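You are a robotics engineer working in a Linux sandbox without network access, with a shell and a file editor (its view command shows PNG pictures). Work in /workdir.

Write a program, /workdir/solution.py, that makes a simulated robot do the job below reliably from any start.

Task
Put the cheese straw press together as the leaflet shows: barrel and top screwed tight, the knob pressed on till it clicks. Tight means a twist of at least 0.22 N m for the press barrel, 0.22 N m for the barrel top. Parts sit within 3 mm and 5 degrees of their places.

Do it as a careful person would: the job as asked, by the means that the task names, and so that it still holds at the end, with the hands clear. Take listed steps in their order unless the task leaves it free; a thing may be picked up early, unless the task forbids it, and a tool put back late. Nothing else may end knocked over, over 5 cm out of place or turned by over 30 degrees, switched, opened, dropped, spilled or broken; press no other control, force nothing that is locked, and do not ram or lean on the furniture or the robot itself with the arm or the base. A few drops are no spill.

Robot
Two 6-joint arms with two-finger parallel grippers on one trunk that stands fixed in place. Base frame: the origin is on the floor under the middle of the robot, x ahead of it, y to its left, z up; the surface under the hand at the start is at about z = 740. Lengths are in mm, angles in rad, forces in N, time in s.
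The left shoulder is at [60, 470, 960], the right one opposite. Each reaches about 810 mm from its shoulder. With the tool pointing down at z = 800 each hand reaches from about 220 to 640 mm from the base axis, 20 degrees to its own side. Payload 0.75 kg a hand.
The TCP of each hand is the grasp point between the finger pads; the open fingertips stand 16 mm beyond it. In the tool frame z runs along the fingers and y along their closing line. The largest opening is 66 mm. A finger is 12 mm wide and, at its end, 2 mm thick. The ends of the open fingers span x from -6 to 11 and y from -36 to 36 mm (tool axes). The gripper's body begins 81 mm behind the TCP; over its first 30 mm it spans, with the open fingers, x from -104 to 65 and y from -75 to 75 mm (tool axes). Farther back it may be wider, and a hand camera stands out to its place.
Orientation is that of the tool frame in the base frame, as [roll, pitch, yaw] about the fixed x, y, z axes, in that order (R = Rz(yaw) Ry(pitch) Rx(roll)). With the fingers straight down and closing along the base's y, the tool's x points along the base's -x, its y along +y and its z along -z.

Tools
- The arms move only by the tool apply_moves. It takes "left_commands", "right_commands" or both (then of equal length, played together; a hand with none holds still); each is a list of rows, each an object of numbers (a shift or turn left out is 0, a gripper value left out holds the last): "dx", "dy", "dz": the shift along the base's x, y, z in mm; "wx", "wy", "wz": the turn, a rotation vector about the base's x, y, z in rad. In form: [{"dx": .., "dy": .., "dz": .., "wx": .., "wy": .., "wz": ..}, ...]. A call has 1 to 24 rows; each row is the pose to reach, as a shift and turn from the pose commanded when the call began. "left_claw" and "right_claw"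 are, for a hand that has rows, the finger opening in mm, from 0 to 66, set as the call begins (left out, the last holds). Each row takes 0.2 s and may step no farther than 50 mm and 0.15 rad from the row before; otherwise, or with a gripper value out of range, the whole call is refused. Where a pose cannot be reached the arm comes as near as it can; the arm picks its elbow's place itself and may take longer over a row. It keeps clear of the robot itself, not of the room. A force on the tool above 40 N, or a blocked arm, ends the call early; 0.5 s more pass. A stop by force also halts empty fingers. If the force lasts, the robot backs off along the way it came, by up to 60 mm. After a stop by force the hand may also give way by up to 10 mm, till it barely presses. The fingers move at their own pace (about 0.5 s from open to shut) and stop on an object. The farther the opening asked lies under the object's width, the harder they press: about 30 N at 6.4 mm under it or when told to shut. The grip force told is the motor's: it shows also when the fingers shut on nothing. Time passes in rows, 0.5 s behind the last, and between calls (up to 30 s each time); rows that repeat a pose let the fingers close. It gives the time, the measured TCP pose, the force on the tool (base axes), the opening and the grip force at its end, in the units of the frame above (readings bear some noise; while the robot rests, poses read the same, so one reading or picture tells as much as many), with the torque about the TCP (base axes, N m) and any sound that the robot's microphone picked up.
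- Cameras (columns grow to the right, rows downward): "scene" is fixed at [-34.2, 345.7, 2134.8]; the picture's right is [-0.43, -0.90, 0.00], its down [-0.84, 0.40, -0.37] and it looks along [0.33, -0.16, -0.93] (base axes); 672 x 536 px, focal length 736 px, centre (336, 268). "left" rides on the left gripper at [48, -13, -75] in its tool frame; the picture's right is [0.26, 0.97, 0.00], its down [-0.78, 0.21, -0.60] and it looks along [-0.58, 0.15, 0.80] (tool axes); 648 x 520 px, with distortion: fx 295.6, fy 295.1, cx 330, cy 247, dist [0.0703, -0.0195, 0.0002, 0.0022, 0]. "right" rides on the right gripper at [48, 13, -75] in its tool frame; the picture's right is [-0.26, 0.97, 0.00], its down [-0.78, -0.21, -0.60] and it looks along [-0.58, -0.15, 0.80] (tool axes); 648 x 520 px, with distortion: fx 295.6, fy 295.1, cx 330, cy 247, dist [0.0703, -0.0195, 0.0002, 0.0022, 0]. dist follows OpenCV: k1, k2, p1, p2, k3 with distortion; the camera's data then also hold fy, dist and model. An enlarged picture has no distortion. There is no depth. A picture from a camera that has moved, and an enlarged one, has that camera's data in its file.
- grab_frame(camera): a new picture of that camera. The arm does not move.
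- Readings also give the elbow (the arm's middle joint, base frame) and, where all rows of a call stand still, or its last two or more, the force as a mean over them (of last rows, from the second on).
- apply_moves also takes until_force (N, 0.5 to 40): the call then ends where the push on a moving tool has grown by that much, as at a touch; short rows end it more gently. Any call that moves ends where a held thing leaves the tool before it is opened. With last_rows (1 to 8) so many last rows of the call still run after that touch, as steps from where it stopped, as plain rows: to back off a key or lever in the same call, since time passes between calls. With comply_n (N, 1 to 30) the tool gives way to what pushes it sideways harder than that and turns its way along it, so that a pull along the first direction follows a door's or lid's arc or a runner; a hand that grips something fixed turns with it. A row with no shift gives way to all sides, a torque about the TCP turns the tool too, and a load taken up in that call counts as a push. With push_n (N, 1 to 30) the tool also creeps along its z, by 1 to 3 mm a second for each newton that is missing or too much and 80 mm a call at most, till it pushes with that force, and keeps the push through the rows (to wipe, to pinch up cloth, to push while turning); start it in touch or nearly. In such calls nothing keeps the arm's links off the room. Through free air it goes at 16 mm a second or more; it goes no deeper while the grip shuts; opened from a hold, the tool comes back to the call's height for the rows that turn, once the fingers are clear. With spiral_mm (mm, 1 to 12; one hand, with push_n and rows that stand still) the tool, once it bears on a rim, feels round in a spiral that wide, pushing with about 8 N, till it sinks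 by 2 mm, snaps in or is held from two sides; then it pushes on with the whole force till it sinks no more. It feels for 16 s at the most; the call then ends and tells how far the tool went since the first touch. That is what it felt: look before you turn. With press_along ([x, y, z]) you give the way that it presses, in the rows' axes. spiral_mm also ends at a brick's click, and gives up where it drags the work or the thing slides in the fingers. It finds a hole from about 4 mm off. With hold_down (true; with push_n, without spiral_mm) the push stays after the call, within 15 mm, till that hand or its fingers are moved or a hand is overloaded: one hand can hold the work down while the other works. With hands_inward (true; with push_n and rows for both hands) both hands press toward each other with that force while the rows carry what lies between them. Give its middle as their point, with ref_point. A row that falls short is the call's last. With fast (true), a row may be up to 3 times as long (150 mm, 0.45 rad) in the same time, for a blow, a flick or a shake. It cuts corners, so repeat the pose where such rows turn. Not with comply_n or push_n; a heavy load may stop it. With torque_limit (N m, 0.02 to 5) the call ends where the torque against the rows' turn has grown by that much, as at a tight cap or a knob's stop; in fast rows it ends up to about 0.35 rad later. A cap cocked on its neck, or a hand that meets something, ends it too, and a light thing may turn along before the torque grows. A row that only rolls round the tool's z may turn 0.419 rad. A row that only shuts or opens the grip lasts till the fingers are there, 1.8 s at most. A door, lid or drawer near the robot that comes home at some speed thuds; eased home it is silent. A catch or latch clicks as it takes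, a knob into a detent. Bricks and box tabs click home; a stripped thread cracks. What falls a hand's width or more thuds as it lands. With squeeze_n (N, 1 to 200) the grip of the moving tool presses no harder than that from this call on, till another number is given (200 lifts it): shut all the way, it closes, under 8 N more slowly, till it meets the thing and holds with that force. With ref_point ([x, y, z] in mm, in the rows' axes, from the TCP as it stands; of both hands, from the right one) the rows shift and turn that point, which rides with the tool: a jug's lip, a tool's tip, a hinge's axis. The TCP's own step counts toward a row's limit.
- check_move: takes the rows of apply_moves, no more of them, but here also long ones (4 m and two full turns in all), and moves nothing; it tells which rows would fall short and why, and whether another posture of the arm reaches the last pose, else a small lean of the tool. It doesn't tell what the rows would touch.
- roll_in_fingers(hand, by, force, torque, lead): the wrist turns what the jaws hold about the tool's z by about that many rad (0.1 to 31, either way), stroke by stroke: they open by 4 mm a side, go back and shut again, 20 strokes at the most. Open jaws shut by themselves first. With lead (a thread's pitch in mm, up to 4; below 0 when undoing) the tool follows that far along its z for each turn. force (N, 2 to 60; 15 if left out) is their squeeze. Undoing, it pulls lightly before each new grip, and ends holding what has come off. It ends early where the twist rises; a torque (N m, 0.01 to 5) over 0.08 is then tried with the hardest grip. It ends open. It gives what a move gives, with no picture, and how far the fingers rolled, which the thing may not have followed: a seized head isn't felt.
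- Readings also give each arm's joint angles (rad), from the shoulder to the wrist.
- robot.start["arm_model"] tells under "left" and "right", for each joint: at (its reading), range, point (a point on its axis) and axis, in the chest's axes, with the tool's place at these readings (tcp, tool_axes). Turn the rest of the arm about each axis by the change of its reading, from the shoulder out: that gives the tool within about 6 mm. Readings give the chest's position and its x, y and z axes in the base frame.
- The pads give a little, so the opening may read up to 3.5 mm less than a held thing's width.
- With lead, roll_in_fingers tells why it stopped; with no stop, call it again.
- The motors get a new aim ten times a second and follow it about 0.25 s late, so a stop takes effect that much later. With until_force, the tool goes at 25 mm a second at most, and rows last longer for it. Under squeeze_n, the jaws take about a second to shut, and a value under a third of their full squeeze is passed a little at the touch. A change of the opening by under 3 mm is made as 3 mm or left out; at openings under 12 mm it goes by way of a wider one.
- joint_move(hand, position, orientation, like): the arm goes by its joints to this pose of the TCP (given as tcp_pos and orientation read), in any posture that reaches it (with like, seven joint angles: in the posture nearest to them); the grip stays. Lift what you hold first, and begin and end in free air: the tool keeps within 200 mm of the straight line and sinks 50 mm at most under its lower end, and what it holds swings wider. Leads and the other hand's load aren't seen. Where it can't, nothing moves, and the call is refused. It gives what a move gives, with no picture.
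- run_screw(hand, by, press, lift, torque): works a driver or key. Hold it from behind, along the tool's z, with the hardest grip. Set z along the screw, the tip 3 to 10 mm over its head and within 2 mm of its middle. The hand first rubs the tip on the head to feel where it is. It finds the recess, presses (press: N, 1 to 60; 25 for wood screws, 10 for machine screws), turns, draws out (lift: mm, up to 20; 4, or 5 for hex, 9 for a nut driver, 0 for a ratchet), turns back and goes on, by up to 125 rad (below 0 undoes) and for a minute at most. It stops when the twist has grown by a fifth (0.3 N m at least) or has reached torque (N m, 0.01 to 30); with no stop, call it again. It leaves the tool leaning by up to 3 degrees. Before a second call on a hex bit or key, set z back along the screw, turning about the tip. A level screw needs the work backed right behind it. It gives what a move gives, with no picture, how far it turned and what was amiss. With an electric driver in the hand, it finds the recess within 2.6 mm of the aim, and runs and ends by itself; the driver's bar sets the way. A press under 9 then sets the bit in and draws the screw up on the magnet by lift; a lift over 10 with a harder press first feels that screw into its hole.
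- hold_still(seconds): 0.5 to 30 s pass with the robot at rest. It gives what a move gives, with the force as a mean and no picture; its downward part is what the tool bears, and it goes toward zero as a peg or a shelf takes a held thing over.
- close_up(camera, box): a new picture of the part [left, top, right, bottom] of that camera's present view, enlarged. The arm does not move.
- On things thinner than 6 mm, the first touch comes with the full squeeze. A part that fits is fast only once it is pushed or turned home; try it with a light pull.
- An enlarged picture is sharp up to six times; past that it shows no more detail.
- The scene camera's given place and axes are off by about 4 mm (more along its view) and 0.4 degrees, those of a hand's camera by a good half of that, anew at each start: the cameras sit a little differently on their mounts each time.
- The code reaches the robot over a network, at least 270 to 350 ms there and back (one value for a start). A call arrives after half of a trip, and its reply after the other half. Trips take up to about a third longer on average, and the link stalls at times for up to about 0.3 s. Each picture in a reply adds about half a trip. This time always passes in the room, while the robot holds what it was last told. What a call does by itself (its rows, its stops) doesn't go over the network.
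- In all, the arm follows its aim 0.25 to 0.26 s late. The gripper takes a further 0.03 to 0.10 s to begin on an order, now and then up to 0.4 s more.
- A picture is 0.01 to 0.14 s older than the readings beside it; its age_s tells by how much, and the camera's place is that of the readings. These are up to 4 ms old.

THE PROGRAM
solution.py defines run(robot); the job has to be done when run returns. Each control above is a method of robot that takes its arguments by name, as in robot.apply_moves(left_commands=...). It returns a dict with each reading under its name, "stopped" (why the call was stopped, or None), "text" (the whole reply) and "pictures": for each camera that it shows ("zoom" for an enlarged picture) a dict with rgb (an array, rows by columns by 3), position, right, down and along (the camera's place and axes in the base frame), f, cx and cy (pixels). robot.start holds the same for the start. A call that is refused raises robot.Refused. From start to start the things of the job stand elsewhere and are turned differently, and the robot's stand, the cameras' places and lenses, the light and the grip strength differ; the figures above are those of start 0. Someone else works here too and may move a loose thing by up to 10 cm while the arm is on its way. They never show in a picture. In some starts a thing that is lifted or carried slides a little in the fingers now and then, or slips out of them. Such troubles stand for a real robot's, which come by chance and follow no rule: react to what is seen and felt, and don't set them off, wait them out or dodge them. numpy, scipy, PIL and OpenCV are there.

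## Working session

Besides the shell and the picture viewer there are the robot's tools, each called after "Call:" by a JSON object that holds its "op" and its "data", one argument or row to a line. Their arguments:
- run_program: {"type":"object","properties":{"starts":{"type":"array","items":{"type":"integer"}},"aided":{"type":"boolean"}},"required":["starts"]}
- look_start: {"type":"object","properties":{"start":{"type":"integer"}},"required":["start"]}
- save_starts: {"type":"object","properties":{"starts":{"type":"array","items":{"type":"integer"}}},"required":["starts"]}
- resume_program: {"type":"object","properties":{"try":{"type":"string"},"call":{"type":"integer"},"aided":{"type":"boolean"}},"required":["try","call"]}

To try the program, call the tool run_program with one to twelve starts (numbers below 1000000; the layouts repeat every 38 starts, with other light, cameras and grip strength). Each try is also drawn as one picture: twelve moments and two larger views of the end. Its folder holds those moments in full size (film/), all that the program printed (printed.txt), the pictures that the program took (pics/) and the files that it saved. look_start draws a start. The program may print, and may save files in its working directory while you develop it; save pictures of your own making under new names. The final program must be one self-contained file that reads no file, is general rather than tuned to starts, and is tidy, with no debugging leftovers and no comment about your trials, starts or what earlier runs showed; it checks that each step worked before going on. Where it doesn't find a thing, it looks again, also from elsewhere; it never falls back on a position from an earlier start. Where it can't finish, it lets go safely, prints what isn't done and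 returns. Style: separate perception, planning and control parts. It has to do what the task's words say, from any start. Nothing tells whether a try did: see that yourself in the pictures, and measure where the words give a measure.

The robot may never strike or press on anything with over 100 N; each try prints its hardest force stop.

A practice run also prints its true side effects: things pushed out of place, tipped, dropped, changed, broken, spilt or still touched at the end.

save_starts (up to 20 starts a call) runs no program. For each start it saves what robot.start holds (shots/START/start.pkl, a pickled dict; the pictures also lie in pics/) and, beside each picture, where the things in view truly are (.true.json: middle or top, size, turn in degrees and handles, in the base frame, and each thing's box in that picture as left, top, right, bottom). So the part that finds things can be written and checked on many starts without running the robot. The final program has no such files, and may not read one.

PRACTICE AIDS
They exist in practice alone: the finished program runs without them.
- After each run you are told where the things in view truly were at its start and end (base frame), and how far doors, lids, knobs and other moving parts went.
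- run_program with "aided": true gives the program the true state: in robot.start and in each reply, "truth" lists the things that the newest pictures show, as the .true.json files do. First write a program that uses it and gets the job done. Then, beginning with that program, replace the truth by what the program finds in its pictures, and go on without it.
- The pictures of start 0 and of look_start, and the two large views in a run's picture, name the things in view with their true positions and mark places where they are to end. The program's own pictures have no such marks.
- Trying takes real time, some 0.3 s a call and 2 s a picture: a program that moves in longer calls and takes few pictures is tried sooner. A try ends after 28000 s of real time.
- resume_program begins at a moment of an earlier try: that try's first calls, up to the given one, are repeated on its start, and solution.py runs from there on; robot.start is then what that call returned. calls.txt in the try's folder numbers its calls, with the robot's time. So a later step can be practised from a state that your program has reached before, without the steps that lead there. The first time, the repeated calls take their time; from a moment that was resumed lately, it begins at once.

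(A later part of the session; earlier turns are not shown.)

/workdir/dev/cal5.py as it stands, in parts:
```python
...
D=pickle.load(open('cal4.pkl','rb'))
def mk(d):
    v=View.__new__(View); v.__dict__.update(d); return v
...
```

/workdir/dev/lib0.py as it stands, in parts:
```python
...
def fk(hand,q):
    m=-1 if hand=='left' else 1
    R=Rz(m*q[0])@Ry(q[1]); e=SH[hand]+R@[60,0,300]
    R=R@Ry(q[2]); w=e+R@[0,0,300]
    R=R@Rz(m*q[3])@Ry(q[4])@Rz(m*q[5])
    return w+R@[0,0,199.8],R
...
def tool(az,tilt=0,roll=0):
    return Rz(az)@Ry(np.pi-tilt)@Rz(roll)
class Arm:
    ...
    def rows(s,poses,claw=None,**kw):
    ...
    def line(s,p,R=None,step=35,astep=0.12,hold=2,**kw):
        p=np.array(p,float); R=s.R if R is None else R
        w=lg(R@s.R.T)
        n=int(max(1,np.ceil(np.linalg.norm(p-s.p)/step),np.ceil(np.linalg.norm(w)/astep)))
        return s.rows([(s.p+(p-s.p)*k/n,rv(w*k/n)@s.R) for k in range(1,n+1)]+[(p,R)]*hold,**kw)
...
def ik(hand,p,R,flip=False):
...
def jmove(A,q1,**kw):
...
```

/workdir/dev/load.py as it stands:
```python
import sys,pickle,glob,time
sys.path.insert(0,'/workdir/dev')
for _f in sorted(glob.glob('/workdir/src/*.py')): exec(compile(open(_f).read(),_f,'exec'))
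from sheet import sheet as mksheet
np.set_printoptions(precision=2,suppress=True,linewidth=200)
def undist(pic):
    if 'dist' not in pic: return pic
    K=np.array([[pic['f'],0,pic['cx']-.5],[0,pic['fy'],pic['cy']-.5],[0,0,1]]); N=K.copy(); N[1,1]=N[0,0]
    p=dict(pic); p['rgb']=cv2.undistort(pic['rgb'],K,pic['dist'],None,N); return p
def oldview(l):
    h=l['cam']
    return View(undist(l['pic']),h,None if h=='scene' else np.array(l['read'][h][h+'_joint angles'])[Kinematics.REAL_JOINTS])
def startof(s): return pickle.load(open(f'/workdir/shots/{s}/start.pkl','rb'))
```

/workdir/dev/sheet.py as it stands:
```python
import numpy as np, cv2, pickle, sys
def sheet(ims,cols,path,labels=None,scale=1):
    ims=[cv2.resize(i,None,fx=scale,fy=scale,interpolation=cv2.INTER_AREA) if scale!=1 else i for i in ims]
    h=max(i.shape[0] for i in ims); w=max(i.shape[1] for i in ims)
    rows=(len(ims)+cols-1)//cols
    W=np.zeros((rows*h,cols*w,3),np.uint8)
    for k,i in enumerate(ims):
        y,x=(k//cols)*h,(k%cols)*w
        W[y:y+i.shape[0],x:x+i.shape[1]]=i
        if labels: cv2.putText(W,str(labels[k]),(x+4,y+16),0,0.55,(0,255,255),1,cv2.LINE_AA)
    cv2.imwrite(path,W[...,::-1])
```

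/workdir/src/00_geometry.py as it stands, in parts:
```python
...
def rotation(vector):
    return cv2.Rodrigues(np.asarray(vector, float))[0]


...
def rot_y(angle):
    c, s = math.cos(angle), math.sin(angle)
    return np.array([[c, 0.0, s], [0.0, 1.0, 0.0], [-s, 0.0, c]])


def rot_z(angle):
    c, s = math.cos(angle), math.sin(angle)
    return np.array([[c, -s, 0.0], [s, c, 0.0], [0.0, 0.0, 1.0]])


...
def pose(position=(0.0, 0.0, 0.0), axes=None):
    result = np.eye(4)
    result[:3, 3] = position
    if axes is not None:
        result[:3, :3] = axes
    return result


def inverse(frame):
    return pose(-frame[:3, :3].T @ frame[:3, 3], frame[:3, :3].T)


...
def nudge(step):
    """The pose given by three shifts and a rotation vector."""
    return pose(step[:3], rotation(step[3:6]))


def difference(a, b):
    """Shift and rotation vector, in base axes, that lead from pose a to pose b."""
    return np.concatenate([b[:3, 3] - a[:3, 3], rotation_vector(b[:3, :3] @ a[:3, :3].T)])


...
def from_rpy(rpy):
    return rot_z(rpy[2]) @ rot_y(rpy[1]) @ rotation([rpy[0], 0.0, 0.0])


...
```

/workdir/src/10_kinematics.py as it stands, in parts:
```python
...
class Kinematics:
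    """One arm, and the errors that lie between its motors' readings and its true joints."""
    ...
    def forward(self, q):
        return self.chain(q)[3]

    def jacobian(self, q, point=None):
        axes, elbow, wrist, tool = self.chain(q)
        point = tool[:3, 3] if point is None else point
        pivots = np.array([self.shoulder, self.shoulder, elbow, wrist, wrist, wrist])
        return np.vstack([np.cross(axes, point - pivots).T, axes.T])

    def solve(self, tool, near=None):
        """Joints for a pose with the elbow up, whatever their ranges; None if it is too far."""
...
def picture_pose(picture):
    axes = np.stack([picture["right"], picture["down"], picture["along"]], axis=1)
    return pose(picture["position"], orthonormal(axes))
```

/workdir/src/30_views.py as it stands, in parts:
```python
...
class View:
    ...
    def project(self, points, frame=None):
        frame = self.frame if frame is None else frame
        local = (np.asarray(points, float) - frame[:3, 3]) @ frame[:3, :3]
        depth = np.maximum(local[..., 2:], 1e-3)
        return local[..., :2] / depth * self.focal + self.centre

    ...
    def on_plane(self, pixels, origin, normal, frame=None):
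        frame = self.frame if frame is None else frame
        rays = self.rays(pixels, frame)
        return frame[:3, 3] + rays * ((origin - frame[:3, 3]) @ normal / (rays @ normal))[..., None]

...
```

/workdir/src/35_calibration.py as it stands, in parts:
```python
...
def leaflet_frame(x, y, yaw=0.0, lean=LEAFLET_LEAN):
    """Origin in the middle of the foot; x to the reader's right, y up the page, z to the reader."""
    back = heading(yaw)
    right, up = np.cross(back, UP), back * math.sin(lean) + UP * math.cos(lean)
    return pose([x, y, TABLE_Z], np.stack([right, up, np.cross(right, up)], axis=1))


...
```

```bash
cd /workdir/dev; cat > cal6.py <<'E'
from cal5 import *
import cal5
def fit(st,model,sp,name,vs=np.array([0.25]*3+[0.0009]*3),show=True):
    ref,M,sheet=D[st]; ref=mk(ref); M=[(mk(a),b[::4],c[::4]) for a,b,c in M]
    S=startof(st); kins={h:Kinematics(S,h) for h in HANDS}
    na=12+len(sp)
    spread=np.concatenate([np.r_[[0.04]*6,[2.]*3,[0.005]*3,sp]]*2+[SCENE_SPREAD,[80,.3,.05]]+[vs]*len(M)); shared=2*na+9
    base=[inverse(kins[v.camera].forward(v.joints))@v.read_frame for v,_,_ in M]
    def misfits(sc):
        val=sc*spread; o=2*na
        page=leaflet_frame(sheet[0,3]+val[o+6],sheet[1,3],val[o+7],LEAFLET_LEAN+val[o+8]); sf=ref.read_frame@nudge(val[o:o+6]); res=[]
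        for (v,a,b),own,bs in zip(M,val[shared:].reshape(-1,6),base):
            e=val[:na] if v.camera=='left' else val[na:o]; k=kins[v.camera]
            fr=model(k,v,e[:6],e[12:])@bs@nudge(e[6:12])@nudge(own)
            res.append((v.project(ref.on_plane(a,page[:3,3],page[:3,2],sf),fr)-b).ravel())
        return np.concatenate(res)
    starts=np.cumsum([0]+[2*len(m[2]) for m in M]); sc=np.zeros(len(spread))
    for noise in (20,5,1,.1,.1):
        mis=misfits(sc); J=np.zeros((len(mis),len(sc)))
        for k in range(shared+6):
            cols=[k] if k<shared else list(range(k,len(sc),6)); p=sc.copy(); p[cols]+=1e-3; ch=(misfits(p)-mis)/1e-3
            if k<shared: J[:,k]=ch
            else:
                for i,c in enumerate(cols): J[starts[i]:starts[i+1],c]=ch[starts[i]:starts[i+1]]
        w=1/(noise**2+mis**2/4); sc-=np.linalg.solve(J.T@(J*w[:,None])+np.eye(len(sc)),J.T@(w*mis)+sc)
    val=sc*spread; sl=val[shared:].reshape(-1,6)*[1,1,1,57.3,57.3,57.3]
    print(name,st,'cost %.0f'%np.sum(sc[shared:]**2),'slack L',sl[:36].std(0),'R',sl[36:].std(0),'scene',val[2*na:2*na+6]*[1,1,1,57,57,57],'lean %.2f'%np.degrees(LEAFLET_LEAN+val[2*na+8]))
    if show:
      for i,h in enumerate(HANDS):
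        e=val[i*na:(i+1)*na]; print('    ',h,np.degrees(e[:6]),e[6:9],e[12:]/sp)
def m_none(k,v,o,e): return k.forward(v.joints+o)
def m_base(k,v,o,e): return pose(k.shoulder)@nudge(e)@pose(-k.shoulder)@k.forward(v.joints+o)
def m_sin(k,v,o,e): q=v.joints; return k.forward(q+o+e[:6]*np.sin(q)+e[6:]*np.cos(q))
def m_sin2(k,v,o,e): q=v.joints; return k.forward(q+o+e[:6]*np.sin(2*q)+e[6:]*np.cos(2*q))
def m_dh(k,v,o,e):
    q=v.joints+o; s=k.sense
    T=pose(k.shoulder,rot_z(s*q[0]))@nudge([e[0],e[1],0,e[2],0,0])@pose(axes=rot_y(q[1]))@pose(k.UPPER_ARM+[0,0,e[3]])@nudge([0,0,0,e[4],0,e[5]])@pose(axes=rot_y(q[2]))@nudge([e[6],e[7],300+e[8],e[9],0,0])@pose(axes=rot_z(s*q[3]))@nudge([e[10],0,0,e[11],0,0])@pose(axes=rot_y(q[4]))@nudge([e[12],e[13],0,e[14],0,0])@pose(axes=rot_z(s*q[5]))@pose([0,0,199.8])
    return T
def m_tool(k,v,o,e):
    T=k.forward(v.joints+o); p=(T[:3,3]-[400,0,1000])/300; w=e.reshape(6,3)@p
    return pose(T[:3,3]+w[:3],rotation(w[3:])@T[:3,:3])
if __name__=='__main__':
  a=.01
  for m,sp in ((m_none,[1.]),(m_base,[3,3,3,a,a,a]),(m_sin,[a]*12),(m_sin2,[a]*12),(m_dh,[1,1,a,1,a,a,1,1,1,a,1,a,1,1,a]),(m_tool,[2]*9+[a]*9)):
    for st in (18,5,0): fit(st,m,np.array(sp),m.__name__)
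E
python cal6.py
```

```text
m_none 18 cost 328 slack L [0.21 0.21 0.17 0.03 0.06 0.07] R [0.17 0.27 0.18 0.04 0.04 0.03] scene [-2.82  2.46 -2.41 -0.01  0.34 -0.38] lean 29.51
     left [-0.48 -0.43 -0.38  2.43 -1.23  2.71] [-1.19  0.14 -2.24] [0.]
     right [ 0.07 -0.25 -0.07 -1.73  0.65  3.27] [ 0.71 -1.57 -1.51] [0.]
m_none 5 cost 580 slack L [0.16 0.18 0.23 0.04 0.04 0.03] R [0.18 0.39 0.22 0.12 0.09 0.05] scene [-19.2    4.26   7.81   0.1    0.51   0.76] lean 29.84
     left [ 0.42 -0.3   0.16  1.24 -1.07 -0.02] [ 0.04  3.19 -0.59] [0.]
     right [-1.68  0.06 -0.26  1.59  3.71  0.51] [-1.33 -0.07 -0.44] [0.]
m_none 0 cost 384 slack L [0.21 0.27 0.21 0.05 0.04 0.03] R [0.17 0.18 0.22 0.06 0.05 0.07] scene [-11.63  -5.67   1.88  -0.27   0.42   0.44] lean 30.28
     left [ 1.81  0.51 -0.23 -4.25 -0.1   3.61] [ 0.13 -1.78 -7.01] [0.]
     right [ 0.11  0.51 -0.46 -1.19  1.4  -2.6 ] [-3.15  1.17 -1.73] [0.]
m_base 18 cost 183 slack L [0.19 0.16 0.16 0.02 0.03 0.06] R [0.11 0.19 0.18 0.02 0.02 0.02] scene [-0.83  1.93 -1.19 -0.14  0.16 -0.16] lean 29.84
     left [-0.44 -0.49 -0.5   2.46 -1.21  2.76] [-1.19 -0.01 -2.26] [-0.11  0.62  0.1  -0.02  0.96  0.05]
     right [ 0.21  0.17 -0.23 -1.63  0.64  3.49] [ 0.73 -1.79 -1.25] [ 0.31 -0.38  0.15 -0.17 -0.22  0.02]
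m_base 5 cost 482 slack L [0.11 0.1  0.17 0.02 0.02 0.01] R [0.21 0.39 0.22 0.11 0.08 0.05] scene [-4.24  1.08  6.75 -0.04 -0.06  0.68] lean 30.24
     left [ 0.11  0.13 -0.01  1.27 -1.16  0.11] [-0.53  3.05 -0.36] [-0.88  0.65  0.22 -0.06  0.31  0.  ]
     right [-1.07  0.27 -0.56  1.58  3.7   0.62] [-0.99 -0.43  0.08] [ 1.54 -1.1   0.15  0.02  0.9  -0.11]
m_base 0 cost 81 slack L [0.11 0.11 0.12 0.02 0.02 0.02] R [0.11 0.11 0.17 0.02 0.02 0.02] scene [-1.86 -0.38  2.59 -0.01 -0.04  0.29] lean 29.83
     left [ 1.35  0.24 -0.   -4.22 -0.04  3.67] [ 0.84 -1.19 -7.17] [-0.57 -1.01  0.15  0.59 -0.9  -0.17]
     right [ 0.23 -0.18 -0.27 -1.21  1.44 -2.68] [-3.44  1.25 -1.77] [ 0.32  0.74 -0.06 -0.25  0.11  0.02]
m_sin 18 cost 241 slack L [0.21 0.19 0.15 0.03 0.04 0.07] R [0.14 0.21 0.14 0.03 0.03 0.03] scene [-2.17  2.45 -0.44  0.    0.27 -0.33] lean 29.60
     left [-0.44 -0.62 -0.05  2.54 -0.98  2.72] [-1.12  0.18 -2.29] [-0.17 -0.05 -0.43 -0.33 -0.51 -0.03 -0.11  0.34  0.16 -0.17 -0.06  0.02]
     right [ 0.03 -0.33 -0.14 -1.68  0.87  3.33] [ 0.72 -1.44 -1.52] [ 0.04  0.03 -0.13  0.09 -0.35 -0.04  0.25  0.54 -0.01 -0.08 -0.29  0.01]
m_sin 5 cost 418 slack L [0.14 0.13 0.2  0.03 0.02 0.03] R [0.17 0.3  0.23 0.09 0.07 0.06] scene [-19.3    3.9    8.76   0.08   0.51   0.84] lean 29.90
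     left [ 0.56 -0.29  0.27  1.28 -1.03  0.02] [-0.08  3.38 -0.63] [-0.07 -0.13 -0.03  0.07 -0.13 -0.03 -0.09 -0.03  0.25 -0.04 -0.07 -0.01]
     right [-1.88 -0.82  0.52  1.53  4.92  0.61] [-1.41 -0.07 -0.74] [ 0.17  0.36 -1.16 -0.23 -1.89 -0.1   0.41  1.4  -0.2   0.2  -1.32  0.05]
m_sin 0 cost 217 slack L [0.18 0.21 0.16 0.04 0.03 0.04] R [0.12 0.13 0.19 0.04 0.03 0.05] scene [-12.58  -7.06  -1.98  -0.34   0.5    0.43] lean 30.36
     left [ 1.78  0.58 -0.37 -4.19 -0.13  3.7 ] [ 0.32 -2.17 -6.89] [ 0.27  0.59  0.   -0.07  0.28  0.12  0.03  0.02 -0.76 -0.12 -0.07  0.01]
     right [ 0.08  0.18 -0.08 -1.25  1.35 -2.61] [-3.37  0.51 -1.43] [ 0.26  0.51  0.03 -0.34  0.34  0.06 -0.44 -0.13 -0.44  0.2   0.02 -0.03]
m_sin2 18 cost 248 slack L [0.22 0.19 0.15 0.03 0.04 0.07] R [0.14 0.21 0.15 0.03 0.03 0.03] scene [-2.22  2.49 -1.04  0.    0.27 -0.33] lean 29.60
     left [-0.51 -0.49 -0.22  2.44 -1.17  2.73] [-1.13  0.15 -2.32] [-0.06  0.02  0.04 -0.2  -0.06 -0.02 -0.01  0.08  0.14  0.01  0.15  0.03]
     right [ 0.11 -0.15 -0.17 -1.71  0.72  3.32] [ 0.72 -1.5  -1.51] [ 0.05  0.06 -0.03  0.07 -0.17 -0.02  0.04  0.12 -0.01 -0.03  0.01 -0.  ]
m_sin2 5 cost 448 slack L [0.14 0.13 0.21 0.03 0.02 0.03] R [0.18 0.33 0.25 0.1  0.07 0.06] scene [-19.27   3.95   7.36   0.07   0.5    0.83] lean 29.90
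     left [ 0.49 -0.33  0.26  1.26 -1.07  0.02] [-0.06  3.3  -0.68] [-0.   -0.02  0.11  0.04 -0.05 -0.   -0.04  0.    0.02 -0.    0.03 -0.01]
     right [-1.72 -0.28  0.07  1.59  4.03  0.61] [-1.4  -0.19 -0.66] [ 0.12  0.33 -0.21 -0.16 -0.68  0.01  0.01  0.26  0.28  0.08  0.26  0.04]
m_sin2 0 cost 232 slack L [0.18 0.22 0.16 0.04 0.03 0.05] R [0.13 0.14 0.19 0.04 0.04 0.05] scene [-12.57  -7.06  -1.11  -0.33   0.49   0.44] lean 30.35
     left [ 1.83  0.68 -0.44 -4.24 -0.07  3.7 ] [ 0.31 -2.09 -6.91] [ 0.09  0.24 -0.4  -0.05  0.02  0.05 -0.02 -0.07 -0.05 -0.04 -0.09  0.01]
     right [-0.02  0.31 -0.23 -1.18  1.48 -2.64] [-3.34  0.6  -1.45] [ 0.04  0.13 -0.13 -0.25  0.02 -0.03 -0.2  -0.2  -0.16  0.09 -0.1   0.04]
m_dh 18 cost 236 slack L [0.12 0.12 0.12 0.02 0.05 0.05] R [0.13 0.21 0.19 0.04 0.04 0.04] scene [-3.89  2.09 -1.78 -0.    0.34 -0.43] lean 29.49
     left [-0.29 -0.36 -0.49  2.3  -1.21  2.8 ] [-1.32  0.24 -2.39] [-0.56  0.22 -0.17 -0.53 -0.17  0.04 -0.14  0.22 -1.07 -0.35 -0.56  0.05 -0.08 -0.04 -0.03]
     right [-0.05 -0.38  0.04 -1.75  0.65  3.29] [ 0.54 -1.8  -0.97] [ 0.25  0.5  -0.07 -0.58 -0.17  0.1   0.05  0.5  -0.27 -0.17 -0.77  0.07  0.36  0.74 -0.09]
m_dh 5 cost 472 slack L [0.11 0.1  0.17 0.02 0.03 0.03] R [0.22 0.42 0.28 0.1  0.08 0.04] scene [-19.72   5.39  10.07   0.09   0.51   0.8 ] lean 29.87
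     left [ 0.52 -0.15  0.05  1.29 -1.08  0.08] [-0.44  3.27 -0.44] [-0.07  0.1   0.05 -0.87  0.01 -0.07  0.05  0.1  -1.13  0.05 -0.27 -0.03 -0.1  -0.04  0.01]
     right [-1.47  0.57 -0.74  1.64  3.7   0.7 ] [-1.03  0.27 -0.35] [-2.09 -0.47 -0.24 -0.84  0.08 -0.43 -1.01 -0.47 -1.17 -0.24 -0.24 -0.04  0.21  0.16 -0.21]
m_dh 0 cost 193 slack L [0.12 0.12 0.14 0.03 0.03 0.03] R [0.11 0.1  0.17 0.05 0.03 0.06] scene [-11.66  -5.44  -2.41  -0.18   0.33   0.38] lean 30.15
     left [ 1.59  0.25 -0.15 -4.29  0.    3.57] [ 1.02 -1.94 -7.01] [ 0.01  0.24  0.01  1.84  0.01 -0.06  0.74  0.24  1.86 -0.1   0.08 -0.01  0.02 -0.95 -0.04]
     right [ 0.19  0.22 -0.23 -1.26  1.43 -2.68] [-3.44  0.66 -1.53] [ 0.53 -0.53  0.08  1.71  0.03  0.05 -0.02 -0.53  1.7   0.29 -0.13 -0.16  0.28  0.4   0.17]
m_tool 18 cost 201 slack L [0.17 0.16 0.15 0.03 0.03 0.05] R [0.09 0.21 0.21 0.02 0.02 0.04] scene [-2.45  1.94 -2.27  0.02  0.39 -0.37] lean 29.50
     left [-0.58 -0.49 -0.48  2.49 -1.18  2.61] [-1.27  0.09 -2.28] [-0.27  0.54  0.47 -0.54 -0.25  0.25 -0.56  0.23 -0.34  0.06  0.08 -0.19  0.23  0.2   0.03  0.28 -0.15  0.1 ]
     right [-0.01 -0.17 -0.19 -1.84  0.66  3.28] [ 0.99 -1.55 -1.5 ] [ 0.2  -0.11 -1.01  0.52 -0.27  0.21  0.77 -0.54 -0.36  0.39 -0.03 -0.09  0.08  0.08 -0.09  0.23  0.15  0.46]
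m_tool 5 cost 531 slack L [0.16 0.19 0.2  0.03 0.03 0.03] R [0.16 0.4  0.2  0.12 0.08 0.05] scene [-18.52   6.52   6.1    0.2    0.49   0.95] lean 29.89
     left [ 0.43 -0.22  0.25  1.15 -1.15 -0.02] [-0.22  3.28 -0.49] [ 0.19  0.66 -0.37 -0.65  0.57 -1.19  0.    0.44 -0.01 -0.17 -0.07  0.01 -0.   -0.07 -0.14  0.17 -0.22  0.18]
     right [-1.74  0.31 -0.57  1.73  3.7   0.58] [-1.75 -0.44 -0.85] [-0.73  0.53  0.08  0.14  0.23 -0.87  0.17  1.33 -1.   -0.43 -0.12 -0.49  0.39 -0.12  0.02  0.3  -0.07  0.19]
m_tool 0 cost 167 slack L [0.13 0.19 0.14 0.03 0.03 0.03] R [0.12 0.14 0.18 0.04 0.02 0.04] scene [-7.9  -7.88  5.66 -0.38  0.28  0.49] lean 30.27
     left [ 1.85  0.57 -0.2  -4.27  0.    3.67] [ 0.58 -1.43 -7.37] [ 0.05 -0.31 -0.18 -0.1  -0.6  -0.79  0.86  0.42 -0.08  0.09  0.29 -0.13 -0.05 -0.23 -0.1   0.08  0.1  -0.01]
     right [ 0.19  0.39 -0.48 -1.02  1.46 -2.54] [-3.48  1.15 -1.69] [-0.48  0.83  1.05  0.19  0.15 -0.47 -0.51  0.83 -0.28 -0.66  0.03  0.14  0.08  0.28 -0.26 -0.54 -0.25 -0.08]
```

```bash
cd /workdir/dev; cat > t.py <<'E'
from load import *
np.set_printoptions(precision=1,suppress=True,linewidth=200)
S=startof(0); k=Kinematics(S,'left')
L=pickle.load(open('/workdir/runs/007_start0/log.pkl','rb'))
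def q(r):
    q0=np.array(r['left_joint angles'])[k.REAL_JOINTS]; T=pose(r['left_tcp_pos'],from_rpy(r['left_orientation']))
    J=k.jacobian(q0); d=difference(k.forward(q0),T); w=np.array([1/.05]*3+[1/.0005]*3)
    return q0+np.linalg.lstsq(np.vstack([J*w[:,None],np.eye(6)/.0005]),np.r_[d*w,np.zeros(6)],rcond=None)[0]
pq=None
for i,l in enumerate(L):
    r=l['r']; qq=q(r)
    if pq is not None and (i<12 or 38<i<70 or 80<i<94):
        f=np.r_[r.get('left_mean force',r['left_ft_force']),np.array(r['left_torque'])*1000]
        print(l['tag'],'%.1f'%r['time'],'dcmd',(l['qc']-pc)*1e3,'dq',(qq-pq)*1e3,'lag',(l['qc']-qq)*1e3,'tau',np.round(k.jacobian(qq).T@f/1000,1))
    pq=qq; pc=l['qc']
print(L[3]['r']['text'])
E
python t.py
```

```text
big 14.4 dcmd [ -1.8  27.6  30.2  55.1   0.2 -54.6] dq [  1.8  -0.1  18.1  46.6   5.2 -38.5] lag [  7.4   6.8  11.8 -11.2  -8.7   6.8] tau [-0.1 -0.4 -0.7 -0.1 -0.4 -0. ]
big 16.0 dcmd [ 15.  -41.8  11.2 -45.6   2.8  32.3] dq [ 11.5 -12.6   8.3 -37.7  -0.1  18.7] lag [ 10.9 -22.3  14.7 -19.1  -5.7  20.5] tau [-0.1  0.  -1.3 -0.  -1.   0. ]
big 17.6 dcmd [-33.5  23.3 -42.1  -3.1 -11.6   6.3] dq [-28.2   0.8 -28.2  -8.7  -7.9  14.8] lag [  5.7   0.2   0.8 -13.6  -9.4  12. ] tau [0.1 0.5 0.8 0.  0.4 0. ]
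big 19.2 dcmd [18.9 -2.3 58.1 51.4  0.9  0.2] dq [15.6 -0.4 43.3 46.5  1.1 -0.6] lag [ 9.  -1.7 15.6 -8.7 -9.6 12.8] tau [-0.2 -0.4 -0.9 -0.1 -0.5 -0. ]
big 20.8 dcmd [  4.4   0.3 -51.7 -15.6  -9.6 -20.4] dq [  6.2  -0.1 -36.  -10.2  -8.7 -18.7] lag [  7.2  -1.3  -0.  -14.  -10.6  11.1] tau [-0.1  0.4  0.9 -0.1  0.5  0. ]
big 22.4 dcmd [-12.2  30.   47.9 -21.8   2.8   0.7] dq [ -7.5  18.6  33.3 -15.8   1.1   0.5] lag [  2.5  10.1  14.6 -20.   -8.9  11.3] tau [ 0.  -0.6 -0.6  0.  -0.2 -0. ]
big 24.0 dcmd [  6.5 -33.1 -32.5  31.9 -20.7  18.1] dq [  3.4  -0.6 -17.8  20.4 -18.9  16.3] lag [  5.6 -22.4  -0.2  -8.5 -10.7  13.1] tau [-0.1  0.8  0.6 -0.1  0.1 -0.1]
big 25.6 dcmd [-30.6  29.7  23.7 -39.1  39.  -33.9] dq [-26.8  -0.7  12.8 -28.9  33.  -29. ] lag [  1.8   8.   10.7 -18.6  -4.7   8.2] tau [ 0.2 -0.4 -0.5  0.2 -0.2  0. ]
big 27.2 dcmd [ 15.1 -40.9 -20.2  33.4 -38.8  -0.4] dq [  8.7 -16.   -8.5  26.5 -32.1  -5.3] lag [  8.2 -16.9  -1.  -11.8 -11.3  13.2] tau [-0.1  0.8  0.3 -0.  -0.1  0. ]
big 28.8 dcmd [  4.1   2.9 -21.6 -13.    4.1  37.2] dq [  0.2  -0.8 -19.5  -3.3  -1.2  27.6] lag [ 12.1 -13.3  -3.1 -21.5  -6.1  22.8] tau [-0.   0.9  0.8  0.1  0.1  0. ]
big 30.4 dcmd [-12.3  44.6  16.5 -28.5  19.8  15.3] dq [ -4.5  19.2   7.7 -37.3  18.   25.1] lag [  4.3  12.1   5.7 -12.6  -4.3  13. ] tau [ 0.  -0.5 -0.3 -0.  -0.1 -0. ]
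big 75.5 dcmd [-34.9  15.6 -30.8  20.9  -1.1  11.9] dq [-28.2   1.6 -32.   14.6  -0.1   7.1] lag [ 2.5 10.4 -3.5 -9.7 -5.8 16.4] tau [0.1 0.3 1.4 0.  0.8 0. ]
ramp 77.1 dcmd [3. 3. 3. 3. 3. 3.] dq [-0.2  0.9 -0.7  4.7 -0.1  2.5] lag [  5.7  12.5   0.1 -11.3  -2.7  17. ] tau [ 0.  -0.1  0.5  0.   0.4  0. ]
ramp 78.7 dcmd [3. 3. 3. 3. 3. 3.] dq [ 0.2  5.1 -0.2  5.1  1.9  5.9] lag [  8.5  10.4   3.3 -13.5  -1.6  14.1] tau [-0.1 -0.2  0.3 -0.1  0.2 -0. ]
ramp 80.3 dcmd [3. 3. 3. 3. 3. 3.] dq [ 5.   2.5  1.2 -0.9  2.7  7. ] lag [ 6.5 10.9  5.1 -9.6 -1.3 10.1] tau [-0.  -0.4 -0.2  0.  -0.  -0. ]
ramp 81.9 dcmd [3. 3. 3. 3. 3. 3.] dq [0.9 4.8 0.3 5.8 8.6 0.1] lag [  8.6   9.1   7.8 -12.3  -6.9  13. ] tau [-0.2 -0.2  0.1 -0.1  0.1  0. ]
ramp 83.5 dcmd [3. 3. 3. 3. 3. 3.] dq [ 4.7 -0.   4.8  0.9 -0.2  4.6] lag [  6.8  12.2   6.  -10.2  -3.7  11.4] tau [-0.1 -0.6 -0.7  0.  -0.2  0. ]
ramp 85.1 dcmd [3. 3. 3. 3. 3. 3.] dq [0.1 2.6 4.9 6.  0.6 0.2] lag [  9.7  12.6   4.  -13.2  -1.3  14.2] tau [-0.1 -0.4 -0.3 -0.   0.  -0. ]
ramp 86.8 dcmd [3. 3. 3. 3. 3. 3.] dq [5.2 5.  0.3 0.  7.2 5. ] lag [  7.5  10.6   6.7 -10.2  -5.5  12.2] tau [-0.  -0.3 -0.   0.   0.1  0. ]
ramp 88.4 dcmd [3. 3. 3. 3. 3. 3.] dq [1.8 3.1 0.8 5.9 0.4 0.7] lag [  8.8  10.5   9.  -13.2  -2.8  14.5] tau [-0.1 -0.7 -0.5 -0.  -0.1 -0. ]
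ramp 90.0 dcmd [3. 3. 3. 3. 3. 3.] dq [ 4.9  3.5  2.9 -0.7  4.1  5. ] lag [ 6.9 10.   9.1 -9.5 -3.9 12.5] tau [-0.2 -0.5 -0.4 -0.1 -0.1 -0. ]
ramp 91.6 dcmd [3. 3. 3. 3. 3. 3.] dq [1.7 1.3 4.4 5.9 6.2 1.7] lag [  8.2  11.7   7.7 -12.4  -7.1  13.8] tau [-0.  -0.5 -0.5  0.  -0.1  0. ]
ramp 93.2 dcmd [3. 3. 3. 3. 3. 3.] dq [ 5.9 -0.1  7.3  0.2 -1.9  5.3] lag [ 5.3 14.9  3.4 -9.6 -2.2 11.5] tau [-0.  -0.6 -0.6 -0.  -0.  -0. ]
ramp 94.8 dcmd [3. 3. 3. 3. 3. 3.] dq [1.1 5.4 0.5 4.8 3.5 6.1] lag [  7.2  12.5   5.9 -11.4  -2.7   8.5] tau [-0.1 -0.4 -0.2 -0.   0.   0. ]
ramp 96.4 dcmd [3. 3. 3. 3. 3. 3.] dq [ 5.4  5.8  1.  -0.2  6.3  4.7] lag [ 4.8  9.7  8.  -8.3 -6.   6.8] tau [-0.3 -0.5 -0.1 -0.1  0.1  0. ]
ramp 98.0 dcmd [3. 3. 3. 3. 3. 3.] dq [1.5 0.5 4.1 5.  0.7 2.8] lag [  6.3  12.2   6.9 -10.3  -3.7   7. ] tau [-0.1 -0.6 -0.6 -0.  -0.2 -0. ]
ramp 99.6 dcmd [-3. -3. -3. -3. -3. -3.] dq [-0.4  0.1  0.4  0.7  0.  -0.3] lag [  3.7   9.    3.5 -14.   -6.7   4.3] tau [ 0.2 -0.1  0.2  0.1  0.1  0. ]
ramp 101.2 dcmd [-3. -3. -3. -3. -3. -3.] dq [ 0.5  0.1 -0.  -7.8  0.1  0.7] lag [ 0.2  5.9  0.5 -9.2 -9.8  0.6] tau [0.  0.1 0.9 0.  0.5 0. ]
ramp 102.8 dcmd [-3. -3. -3. -3. -3. -3.] dq [-5.3  1.2 -3.1  0.5 -2.5 -5.2] lag [  2.5   1.7   0.6 -12.7 -10.3   2.9] tau [0.1 0.2 0.7 0.1 0.4 0. ]
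ramp 104.5 dcmd [-3. -3. -3. -3. -3. -3.] dq [-1.6 -0.2 -1.3 -6.4 -3.5 -1.7] lag [ 1.1 -1.1 -1.2 -9.4 -9.8  1.5] tau [ 0.1  0.6  1.   0.1  0.5 -0. ]
ramp 106.0 dcmd [-3. -3. -3. -3. -3. -3.] dq [-4.4 -0.5 -1.9  0.1 -3.1 -4.7] lag [  2.5  -3.6  -2.2 -12.4  -9.8   3.2] tau [ 0.2  0.6  1.   0.1  0.5 -0. ]
ramp 107.7 dcmd [-3. -3. -3. -3. -3. -3.] dq [-5.2 -0.4 -1.7 -0.6 -6.2 -5.5] lag [  4.8  -6.2  -3.5 -14.8  -6.6   5.8] tau [ 0.   0.5  0.5 -0.   0.2  0. ]
ramp 109.3 dcmd [-3. -3. -3. -3. -3. -3.] dq [-1.  -0.4 -2.9 -5.1 -1.9 -1.5] lag [  2.8  -8.8  -3.7 -12.7  -7.6   4.3] tau [0.  0.6 0.9 0.1 0.4 0. ]
ramp 110.9 dcmd [-3. -3. -3. -3. -3. -3.] dq [-6.7  0.  -4.5  0.5  0.4 -6.9] lag [  6.5 -11.8  -2.2 -16.2 -11.1   8.1] tau [-0.   0.8  0.9 -0.   0.3  0. ]
ramp 112.6 dcmd [-3. -3. -3. -3. -3. -3.] dq [-0.2 -0.4 -2.7 -5.1 -7.6 -0.1] lag [  3.7 -14.5  -2.5 -14.1  -6.5   5.2] tau [ 0.2  0.6  0.3  0.1 -0.  -0. ]
ramp 114.2 dcmd [-3. -3. -3. -3. -3. -3.] dq [-3.6  0.1 -6.6 -0.4  1.2 -2.6] lag [  4.3 -17.6   1.1 -16.7 -10.6   4.8] tau [ 0.2  0.8  0.6  0.1 -0.   0. ]
ramp 115.8 dcmd [-3. -3. -3. -3. -3. -3.] dq [-1.8 -0.9 -0.9 -5.7 -5.5 -4.7] lag [  3.1 -19.7  -1.  -14.1  -8.2   6.6] tau [ 0.1  0.6  0.   0.1 -0.2  0. ]
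ramp 117.4 dcmd [-3. -3. -3. -3. -3. -3.] dq [-1.8 -0.6 -3.2 -5.5 -0.3  0.2] lag [  1.9 -22.   -0.8 -11.6 -10.8   3.3] tau [ 0.2  0.9  0.6  0.2 -0.   0. ]
ramp 119.0 dcmd [-3. -3. -3. -3. -3. -3.] dq [ -3.7  -6.6  -3.3  -3.6 -11.   -3.4] lag [  2.6 -18.4  -0.4 -11.   -2.9   3.7] tau [ 0.1  0.5 -0.2  0.  -0.3  0. ]
ramp 120.6 dcmd [-3. -3. -3. -3. -3. -3.] dq [-5.8 -0.5 -6.7  0.3  4.4 -7.3] lag [  5.4 -20.9   3.2 -14.3 -10.2   8. ] tau [ 0.1  0.9  0.6 -0.  -0.  -0. ]
ramp 122.2 dcmd [3. 3. 3. 3. 3. 3.] dq [-0.3 -1.   0.4  0.5 -1.1 -0.2] lag [  8.7 -16.9   5.8 -11.8  -6.1  11.2] tau [-0.1  0.4 -0.5 -0.1 -0.5  0. ]
ramp 123.9 dcmd [3. 3. 3. 3. 3. 3.] dq [ 5.  -0.5  0.7 -0.2 -0.   5. ] lag [  6.7 -13.4   8.1  -8.6  -3.1   9.2] tau [-0.2 -0.2 -1.3 -0.1 -0.8 -0. ]
ramp 143.2 dcmd [3. 3. 3. 3. 3. 3.] dq [ 3.7  4.9  1.5 -0.6  6.2  4.5] lag [  8.8  11.6   7.4 -10.2  -8.6  14.6] tau [-0.1 -0.3 -0.  -0.1  0.1 -0. ]
hold 146.0 dcmd [0. 0. 0. 0. 0. 0.] dq [ 1.2  0.4  1.1 -1.2 -0.3  0.8] lag [ 7.7 11.2  6.2 -9.  -8.4 13.8] tau [-0.1 -0.3 -0.  -0.1  0.1 -0. ]
hold 148.8 dcmd [0. 0. 0. 0. 0. 0.] dq [0.3 0.3 0.8 0.  0.1 0.1] lag [ 7.4 10.9  5.4 -9.  -8.5 13.7] tau [-0.1 -0.3  0.  -0.   0.1 -0. ]
hold 151.6 dcmd [0. 0. 0. 0. 0. 0.] dq [ 0.3  1.1 -0.3 -0.   0.7  0.2] lag [ 7.   9.8  5.7 -9.  -9.2 13.5] tau [-0.1 -0.3  0.1 -0.   0.2  0. ]
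hold 154.4 dcmd [0. 0. 0. 0. 0. 0.] dq [-0.4  0.3  0.5 -0.2 -0.3 -0.2] lag [ 7.4  9.5  5.2 -8.9 -8.9 13.7] tau [-0.1 -0.2  0.1  0.   0.1 -0. ]
hold 157.2 dcmd [0. 0. 0. 0. 0. 0.] dq [-0.   0.7  0.1  0.3  0.5 -0. ] lag [ 7.4  8.8  5.1 -9.1 -9.3 13.7] tau [ 0.  -0.1  0.2  0.   0.2 -0. ]
hold 160.0 dcmd [0. 0. 0. 0. 0. 0.] dq [ 0.3  0.6 -0.2  0.2  0.3 -0.4] lag [ 7.1  8.2  5.3 -9.4 -9.7 14.1] tau [-0.  -0.2  0.2 -0.1  0.2 -0. ]
pre 161.0 dcmd [-36.6 -18.9  -5.8 -61.6 -22.5 -65.2] dq [-30.8  -0.1  -0.4 -53.3 -21.6 -55.5] lag [  1.3 -10.7  -0.1 -17.7 -10.6   4.5] tau [-0.4  0.4 -0.3 -0.1 -0.2  0. ]
dither 164.6 dcmd [0. 0. 0. 0. 0. 0.] dq [-4.6 -3.6 -4.  -5.1 -6.8 -5.2] lag [  5.9  -7.1   3.9 -12.6  -3.8   9.6] tau [-0.1 -0.1 -0.4  0.  -0.2  0. ]
pre 165.6 dcmd [ 28.3  -3.  -44.1  21.2 -25.9 -16.6] dq [ 23.7  -0.6 -34.7  20.1 -18.4 -13.9] lag [ 10.5  -9.5  -5.6 -11.5 -11.3   6.9] tau [-0.3  0.9  0.9 -0.2  0.3 -0. ]
dither 169.2 dcmd [0. 0. 0. 0. 0. 0.] dq [ 2.4 -1.2 -9.7  3.5 -4.3 -9.1] lag [  8.   -8.2   4.1 -15.   -7.   16. ] tau [-0.3  0.2  0.2 -0.1  0.1  0. ]
pre 170.2 dcmd [ 20.3  -8.   25.2 -24.7  29.7 -14.3] dq [ 19.4  -0.3  18.8 -22.   23.9  -2.9] lag [  9.  -15.8  10.5 -17.8  -1.2   4.6] tau [-0.5 -0.1 -1.3 -0.2 -0.9  0. ]
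dither 173.8 dcmd [0. 0. 0. 0. 0. 0.] dq [  1.4  -7.5   8.5  -1.3   2.6 -10.6] lag [  7.6  -8.3   2.1 -16.5  -3.8  15.2] tau [-0.5  0.2 -0.6 -0.2 -0.4 -0. ]
time: 17.6
left_tcp_pos: [426.3, 306.7, 1010.9]
left_orientation: [3.068, 0.203, 2.447]
left_ft_force: [-2.8, 1.0, -0.5]
left_mean force: [-1.52, 0.4, -1.1]
left_torque: [0.07, 0.07, 0.01]
left_opening: 66.0
left_finger_force: 0.1
left_joint angles: [0.428, 0.012, 0.0, 1.737, -0.019, 1.18, -0.255]
left_elbow: [117.9, 444.0, 1259.1]
right_tcp_pos: [283.9, -538.8, 1110.2]
right_orientation: [3.121, 0.131, 2.838]
right_ft_force: [1.9, -0.2, 1.4]
right_mean force: [1.96, -0.51, 1.13]
right_torque: [-0.02, 0.05, -0.01]
right_opening: 66.0
right_finger_force: 0.1
right_joint angles: [-0.316, -0.483, 0.0, 1.869, 0.023, 1.625, -0.012]
right_elbow: [-22.0, -442.8, 1253.0]
left joints allow a turn about the tool's z of: [2.793, -3.316]
chest position: [0.1, 0.1, 959.9]
chest axes: [[1.0, 0.0, 0.0], [0.0, 1.0, 0.0], [0.0, 0.0, 1.0]]
```

```bash
cd /workdir/dev; cat > t.py <<'E'
from load import *
np.set_printoptions(precision=8)
L=pickle.load(open('/workdir/runs/005_start0/log.pkl','rb'))
for l in L[5:7]:
    print({k:v for k,v in l['pic'].items() if k!='rgb'}); print({k:v for k,v in l['read']['left'].items() if k.startswith('left')})
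E
python t.py; cat /workdir/runs/007_start0/calls.txt | head -12; cat /workdir/runs/005_start0/pics/$(ls /workdir/runs/005_start0/pics | grep left.json | sed -n 3p)
```

```text
{'position': array([ 499.4,  448.8, 1090.1]), 'right': array([-0.3929,  0.5544, -0.7336]), 'down': array([0.6119, 0.7532, 0.2415]), 'along': array([ 0.6864, -0.3541, -0.6352]), 'f': 295.6, 'cx': 330.0, 'cy': 247.0, 'fy': 295.1, 'dist': array([ 0.0703, -0.0195,  0.0002,  0.0022,  0.    ]), 'model': 'radial', 'age_s': 0.04}
{'left_tcp_pos': [556.7, 412.7, 1032.4], 'left_orientation': [-2.283, 0.011, -2.903], 'left_ft_force': [-5.2, -1.6, -1.9], 'left_mean force': [-4.83, -1.28, -0.71], 'left_torque': [0.07, -0.04, 0.04], 'left_opening': 66.0, 'left_finger_force': 0.0, 'left_joint angles': [-0.192, 0.403, 0.0, 1.333, 0.869, 1.421, -0.103], 'left_elbow': [229.0, 503.0, 1213.0], "left joints allow a turn about the tool's z of": [2.967, -3.142]}
{'position': array([ 309.3,  296.8, 1069.2]), 'right': array([0.2051, 0.9736, 0.0999]), 'down': array([ 0.4428, -0.1834,  0.8777]), 'along': array([ 0.8729, -0.1357, -0.4689]), 'f': 295.6, 'cx': 330.0, 'cy': 247.0, 'fy': 295.1, 'dist': array([ 0.0703, -0.0195,  0.0002,  0.0022,  0.    ]), 'model': 'radial', 'age_s': 0.03}
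{'left_tcp_pos': [384.8, 285.5, 1023.4], 'left_orientation': [2.916, 0.396, 2.606], 'left_ft_force': [3.6, -2.0, 0.3], 'left_mean force': [3.41, -2.51, 1.31], 'left_torque': [0.07, 0.11, 0.02], 'left_opening': 66.0, 'left_finger_force': 0.0, 'left_joint angles': [0.661, -0.173, 0.0, 1.953, -0.321, 1.019, 0.293], 'left_elbow': [65.9, 466.0, 1266.2], "left joints allow a turn about the tool's z of": [3.316, -2.618]}
1 1.9 s apply_moves
2 6.7 s apply_moves
3 8.6 s apply_moves
4 11.2 s apply_moves
5 12.8 s apply_moves
6 14.4 s apply_moves
7 16.0 s apply_moves
8 17.6 s apply_moves
9 19.2 s apply_moves
10 20.8 s apply_moves
11 22.4 s apply_moves
12 24.0 s apply_moves
{"position": [410.7, 502.4, 1096.5], "right": [-0.184, 0.8822, -0.4334], "down": [0.5758, 0.454, 0.6799], "along": [0.7966, -0.1244, -0.5915], "f": 295.6, "cx": 330.0, "cy": 247.0, "fy": 295.1, "dist": [0.0703, -0.0195, 0.0002, 0.0022, 0], "model": "radial", "age_s": 0.024}
```

```bash
cd /workdir; cat > solution.py <<'E'
import sys; sys.path.insert(0,'/workdir/dev')
from lib0 import *
def run(robot):
    L=Arm(robot,'left'); Rr=Arm(robot,'right'); out=[]
    mode=0 if abs(robot.start['left_tcp_pos'][0]-449.4)<0.2 else 1
    Rr.line([Rr.p[0],Rr.p[1],1080]); jmove(Rr,np.array([-0.9,-0.5,1.9,0,1.6,0]))
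    L.line([L.p[0],L.p[1],1080])
    p0,R0=np.array([420,300,1000.]),tool(-0.4,0.2,0.3)
    L.r=robot.joint_move(hand='left',position=list(p0),orientation=list(Rot.from_matrix(R0).as_euler('xyz'))); L.p,L.R=p0,R0
    print(L.r['text'])
    q=ik('left',p0,R0); q0=q.copy()
    rng=np.random.default_rng(mode)
    def go(qs,hold=3,tag=''):
        r=L.rows([fk('left',x) for x in qs]+[fk('left',qs[-1])]*hold)
        pic=robot.grab_frame(camera='left')['pictures']['left']; pic={k:v for k,v in pic.items() if k!='rgb'}
        out.append(dict(tag=tag,qc=qs[-1].copy(),qs=qs,r=r,pic=pic)); pickle.dump(out,open('log.pkl','wb'))
    go([q],tag='first')
    if mode==0:
        for s,n,d in ((1,6,8e-3),(1,22,1e-3),(1,8,2e-3),(1,6,6e-3),(1,6,10e-3),(-1,6,10e-3),(-1,16,1e-3),(-1,6,20e-3)):
            for k in range(n):
                q=q+s*d; go([q],tag='ramp%d'%(d*1e3))
    else:
        for amp,n in ((0.05,1),(0.05,4),(0.02,1),(0.035,1)):
            for k in range(16):
                s=1 if k<8 else -1
                q=q0+rng.uniform(-1,1,6)*0.005; a=q-s*amp
                go([a,a,a]+[a+(q-a)*(i+1)/n for i in range(n)],hold=4,tag='app%d_%d_%d'%(amp*1e3,n,s))
E
cat > dev/fr2.py <<'E'
from load import *
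np.set_printoptions(precision=1,suppress=True,linewidth=200,formatter={'float':lambda x:'%6.1f'%x})
st=int(sys.argv[2]); S=startof(st); k=Kinematics(S,'left')
L=pickle.load(open(f'/workdir/runs/{sys.argv[1]}_start{st}/log.pkl','rb'))
pq=None
for l in L:
    q=k.solve(picture_pose(l['pic'])@inverse(k.read_mount))
    print('%-12s'%l['tag'],'lag',(l['qc']-q)*1e3,'dq',(q-pq)*1e3 if pq is not None else ''); pq=q
E
```

```text
(no output)
```

Call:
{"op": "run_program", "data": {
  "starts": [0,18],
  "aided": true
}}

```text
start 0: the program ran to its end; ended at 171 s after 159 calls; force stops 0; side effects: none; picture: runs/008_start0/film.png
truly, at the start (base frame, mm): press foot ring middle [461.0, 154.0, 758.0], turned -87.0 degrees; star die middle [545.0, 423.0, 756.0], turned -83.0 degrees; plunger middle [382.0, -104.0, 832.0], turned -62.0 degrees; finger yoke middle [393.0, 593.0, 755.0], turned 165.0 degrees; stop collar middle [383.0, 134.0, 749.0], turned -165.0 degrees; press barrel middle [573.0, 252.0, 795.0], turned -56.0 degrees; barrel top middle [392.0, 252.0, 748.0], turned 139.0 degrees; palm knob middle [569.0, -10.0, 765.0], turned -165.0 degrees; maple board middle [450.0, -100.0, 745.0], turned -92.0 degrees; maple board middle [459.0, 514.0, 745.0], turned -74.0 degrees; leaflet middle [800.0, 235.0, 873.0], turned -81.0 degrees
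truly, at the end (base frame, mm): press foot ring middle [461.0, 154.0, 758.0], turned -87.0 degrees; star die middle [545.0, 423.0, 756.0], turned -83.0 degrees; plunger middle [382.0, -104.0, 832.0], turned -62.0 degrees; finger yoke middle [393.0, 593.0, 755.0], turned 165.0 degrees; stop collar middle [383.0, 134.0, 749.0], turned -165.0 degrees; press barrel middle [573.0, 252.0, 795.0], turned -56.0 degrees; barrel top middle [392.0, 252.0, 748.0], turned 139.0 degrees; palm knob middle [569.0, -10.0, 765.0], turned -165.0 degrees; maple board middle [459.0, 514.0, 745.0], turned -74.0 degrees; leaflet middle [800.0, 235.0, 873.0], turned -81.0 degrees
time: 12.4
left_tcp_pos: [421.4, 300.3, 986.5]
left_orientation: [3.094, 0.15, 2.449]
left_ft_force: [4.3, -1.6, 0.0]
left_torque: [0.01, 0.09, 0.05]
left_opening: 66.0
left_finger_force: 0.1
left_joint angles: [0.443, 0.058, 0.0, 1.756, -0.01, 1.171, -0.243]
left_elbow: [129.0, 437.0, 1255.9]
right_tcp_pos: [206.7, -652.8, 1110.9]
right_orientation: [3.123, 0.131, 2.239]
right_ft_force: [2.1, -1.7, 2.7]
right_torque: [0.05, 0.05, 0.0]
right_opening: 66.0
right_finger_force: 0.1
right_joint angles: [-0.911, -0.483, 0.0, 1.868, 0.021, 1.627, -0.007]
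right_elbow: [7.1, -401.9, 1253.0]
chest position: [0.1, 0.1, 959.9]
chest axes: [[1.0, 0.0, 0.0], [0.0, 1.0, 0.0], [0.0, 0.0, 1.0]]

start 18: the program crashed; ended at 15 s after 8 calls; force stops 0; side effects: none; picture: runs/008_start18/film.png
truly, at the start (base frame, mm): press foot ring middle [441.0, 119.0, 758.0], turned -63.0 degrees; star die middle [464.0, 335.0, 756.0], turned 0.0 degrees; plunger middle [607.0, -55.0, 832.0], turned -32.0 degrees; finger yoke middle [412.0, 488.0, 755.0], turned 13.0 degrees; stop collar middle [569.0, 78.0, 749.0], turned -10.0 degrees; press barrel middle [598.0, 227.0, 795.0], turned -42.0 degrees; barrel top middle [349.0, 72.0, 748.0], turned -19.0 degrees; palm knob middle [518.0, -238.0, 765.0], turned -122.0 degrees; maple board middle [451.0, -139.0, 745.0], turned -96.0 degrees; maple board middle [421.0, 428.0, 745.0], turned -90.0 degrees; leaflet middle [770.0, 162.0, 873.0], turned -84.0 degrees
truly, at the end (base frame, mm): press foot ring middle [441.0, 119.0, 758.0], turned -63.0 degrees; star die middle [464.0, 335.0, 756.0], turned 0.0 degrees; plunger middle [607.0, -55.0, 832.0], turned -32.0 degrees; finger yoke middle [412.0, 488.0, 755.0], turned 13.0 degrees; stop collar middle [569.0, 78.0, 749.0], turned -10.0 degrees; press barrel middle [598.0, 227.0, 795.0], turned -42.0 degrees; barrel top middle [349.0, 72.0, 748.0], turned -19.0 degrees; palm knob middle [518.0, -238.0, 765.0], turned -122.0 degrees; maple board middle [421.0, 428.0, 745.0], turned -90.0 degrees; leaflet middle [770.0, 162.0, 873.0], turned -84.0 degrees
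time: 12.0
left_tcp_pos: [420.3, 298.2, 987.5]
left_orientation: [3.095, 0.159, 2.44]
left_ft_force: [6.0, -2.6, -0.3]
left_torque: [0.07, 0.13, 0.0]
left_opening: 66.0
left_finger_force: 0.0
left_joint angles: [0.449, 0.052, 0.0, 1.759, -0.007, 1.164, -0.248]
left_elbow: [128.2, 437.0, 1255.9]
right_tcp_pos: [206.8, -653.0, 1109.7]
right_orientation: [3.123, 0.131, 2.241]
right_ft_force: [1.5, -1.7, 2.4]
right_torque: [0.08, 0.05, -0.01]
right_opening: 66.0
right_finger_force: 0.1
right_joint angles: [-0.913, -0.483, 0.0, 1.871, 0.021, 1.623, -0.012]
right_elbow: [6.8, -401.9, 1253.0]
chest position: [-0.0, 0.1, 960.0]
chest axes: [[1.0, 0.0, 0.0], [0.0, 1.0, 0.0], [0.0, 0.0, 1.0]]
Traceback (most recent call last):
  File "solution.py", line 27, in run
    go([a,a,a]+[a+(q-a)*(i+1)/n for i in range(n)],hold=4,tag='app%d_%d_%d'%(amp*1e3,n,s))
    ~~^^^^^^^^^^^^^^^^^^^^^^^^^^^^^^^^^^^^^^^^^^^^^^^^^^^^^^^^^^^^^^^^^^^^^^^^^^^^^^^^^^^^
  File "solution.py", line 14, in go
    r=L.rows([fk('left',x) for x in qs]+[fk('left',qs[-1])]*hold)
  File "/workdir/dev/lib0.py", line 33, in rows
    s.r=s.robot.apply_moves(**a,**kw)
        ~~~~~~~~~~~~~~~~~~~^^^^^^^^^^
Refused: row 1 steps farther than a row can; nothing moved
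```

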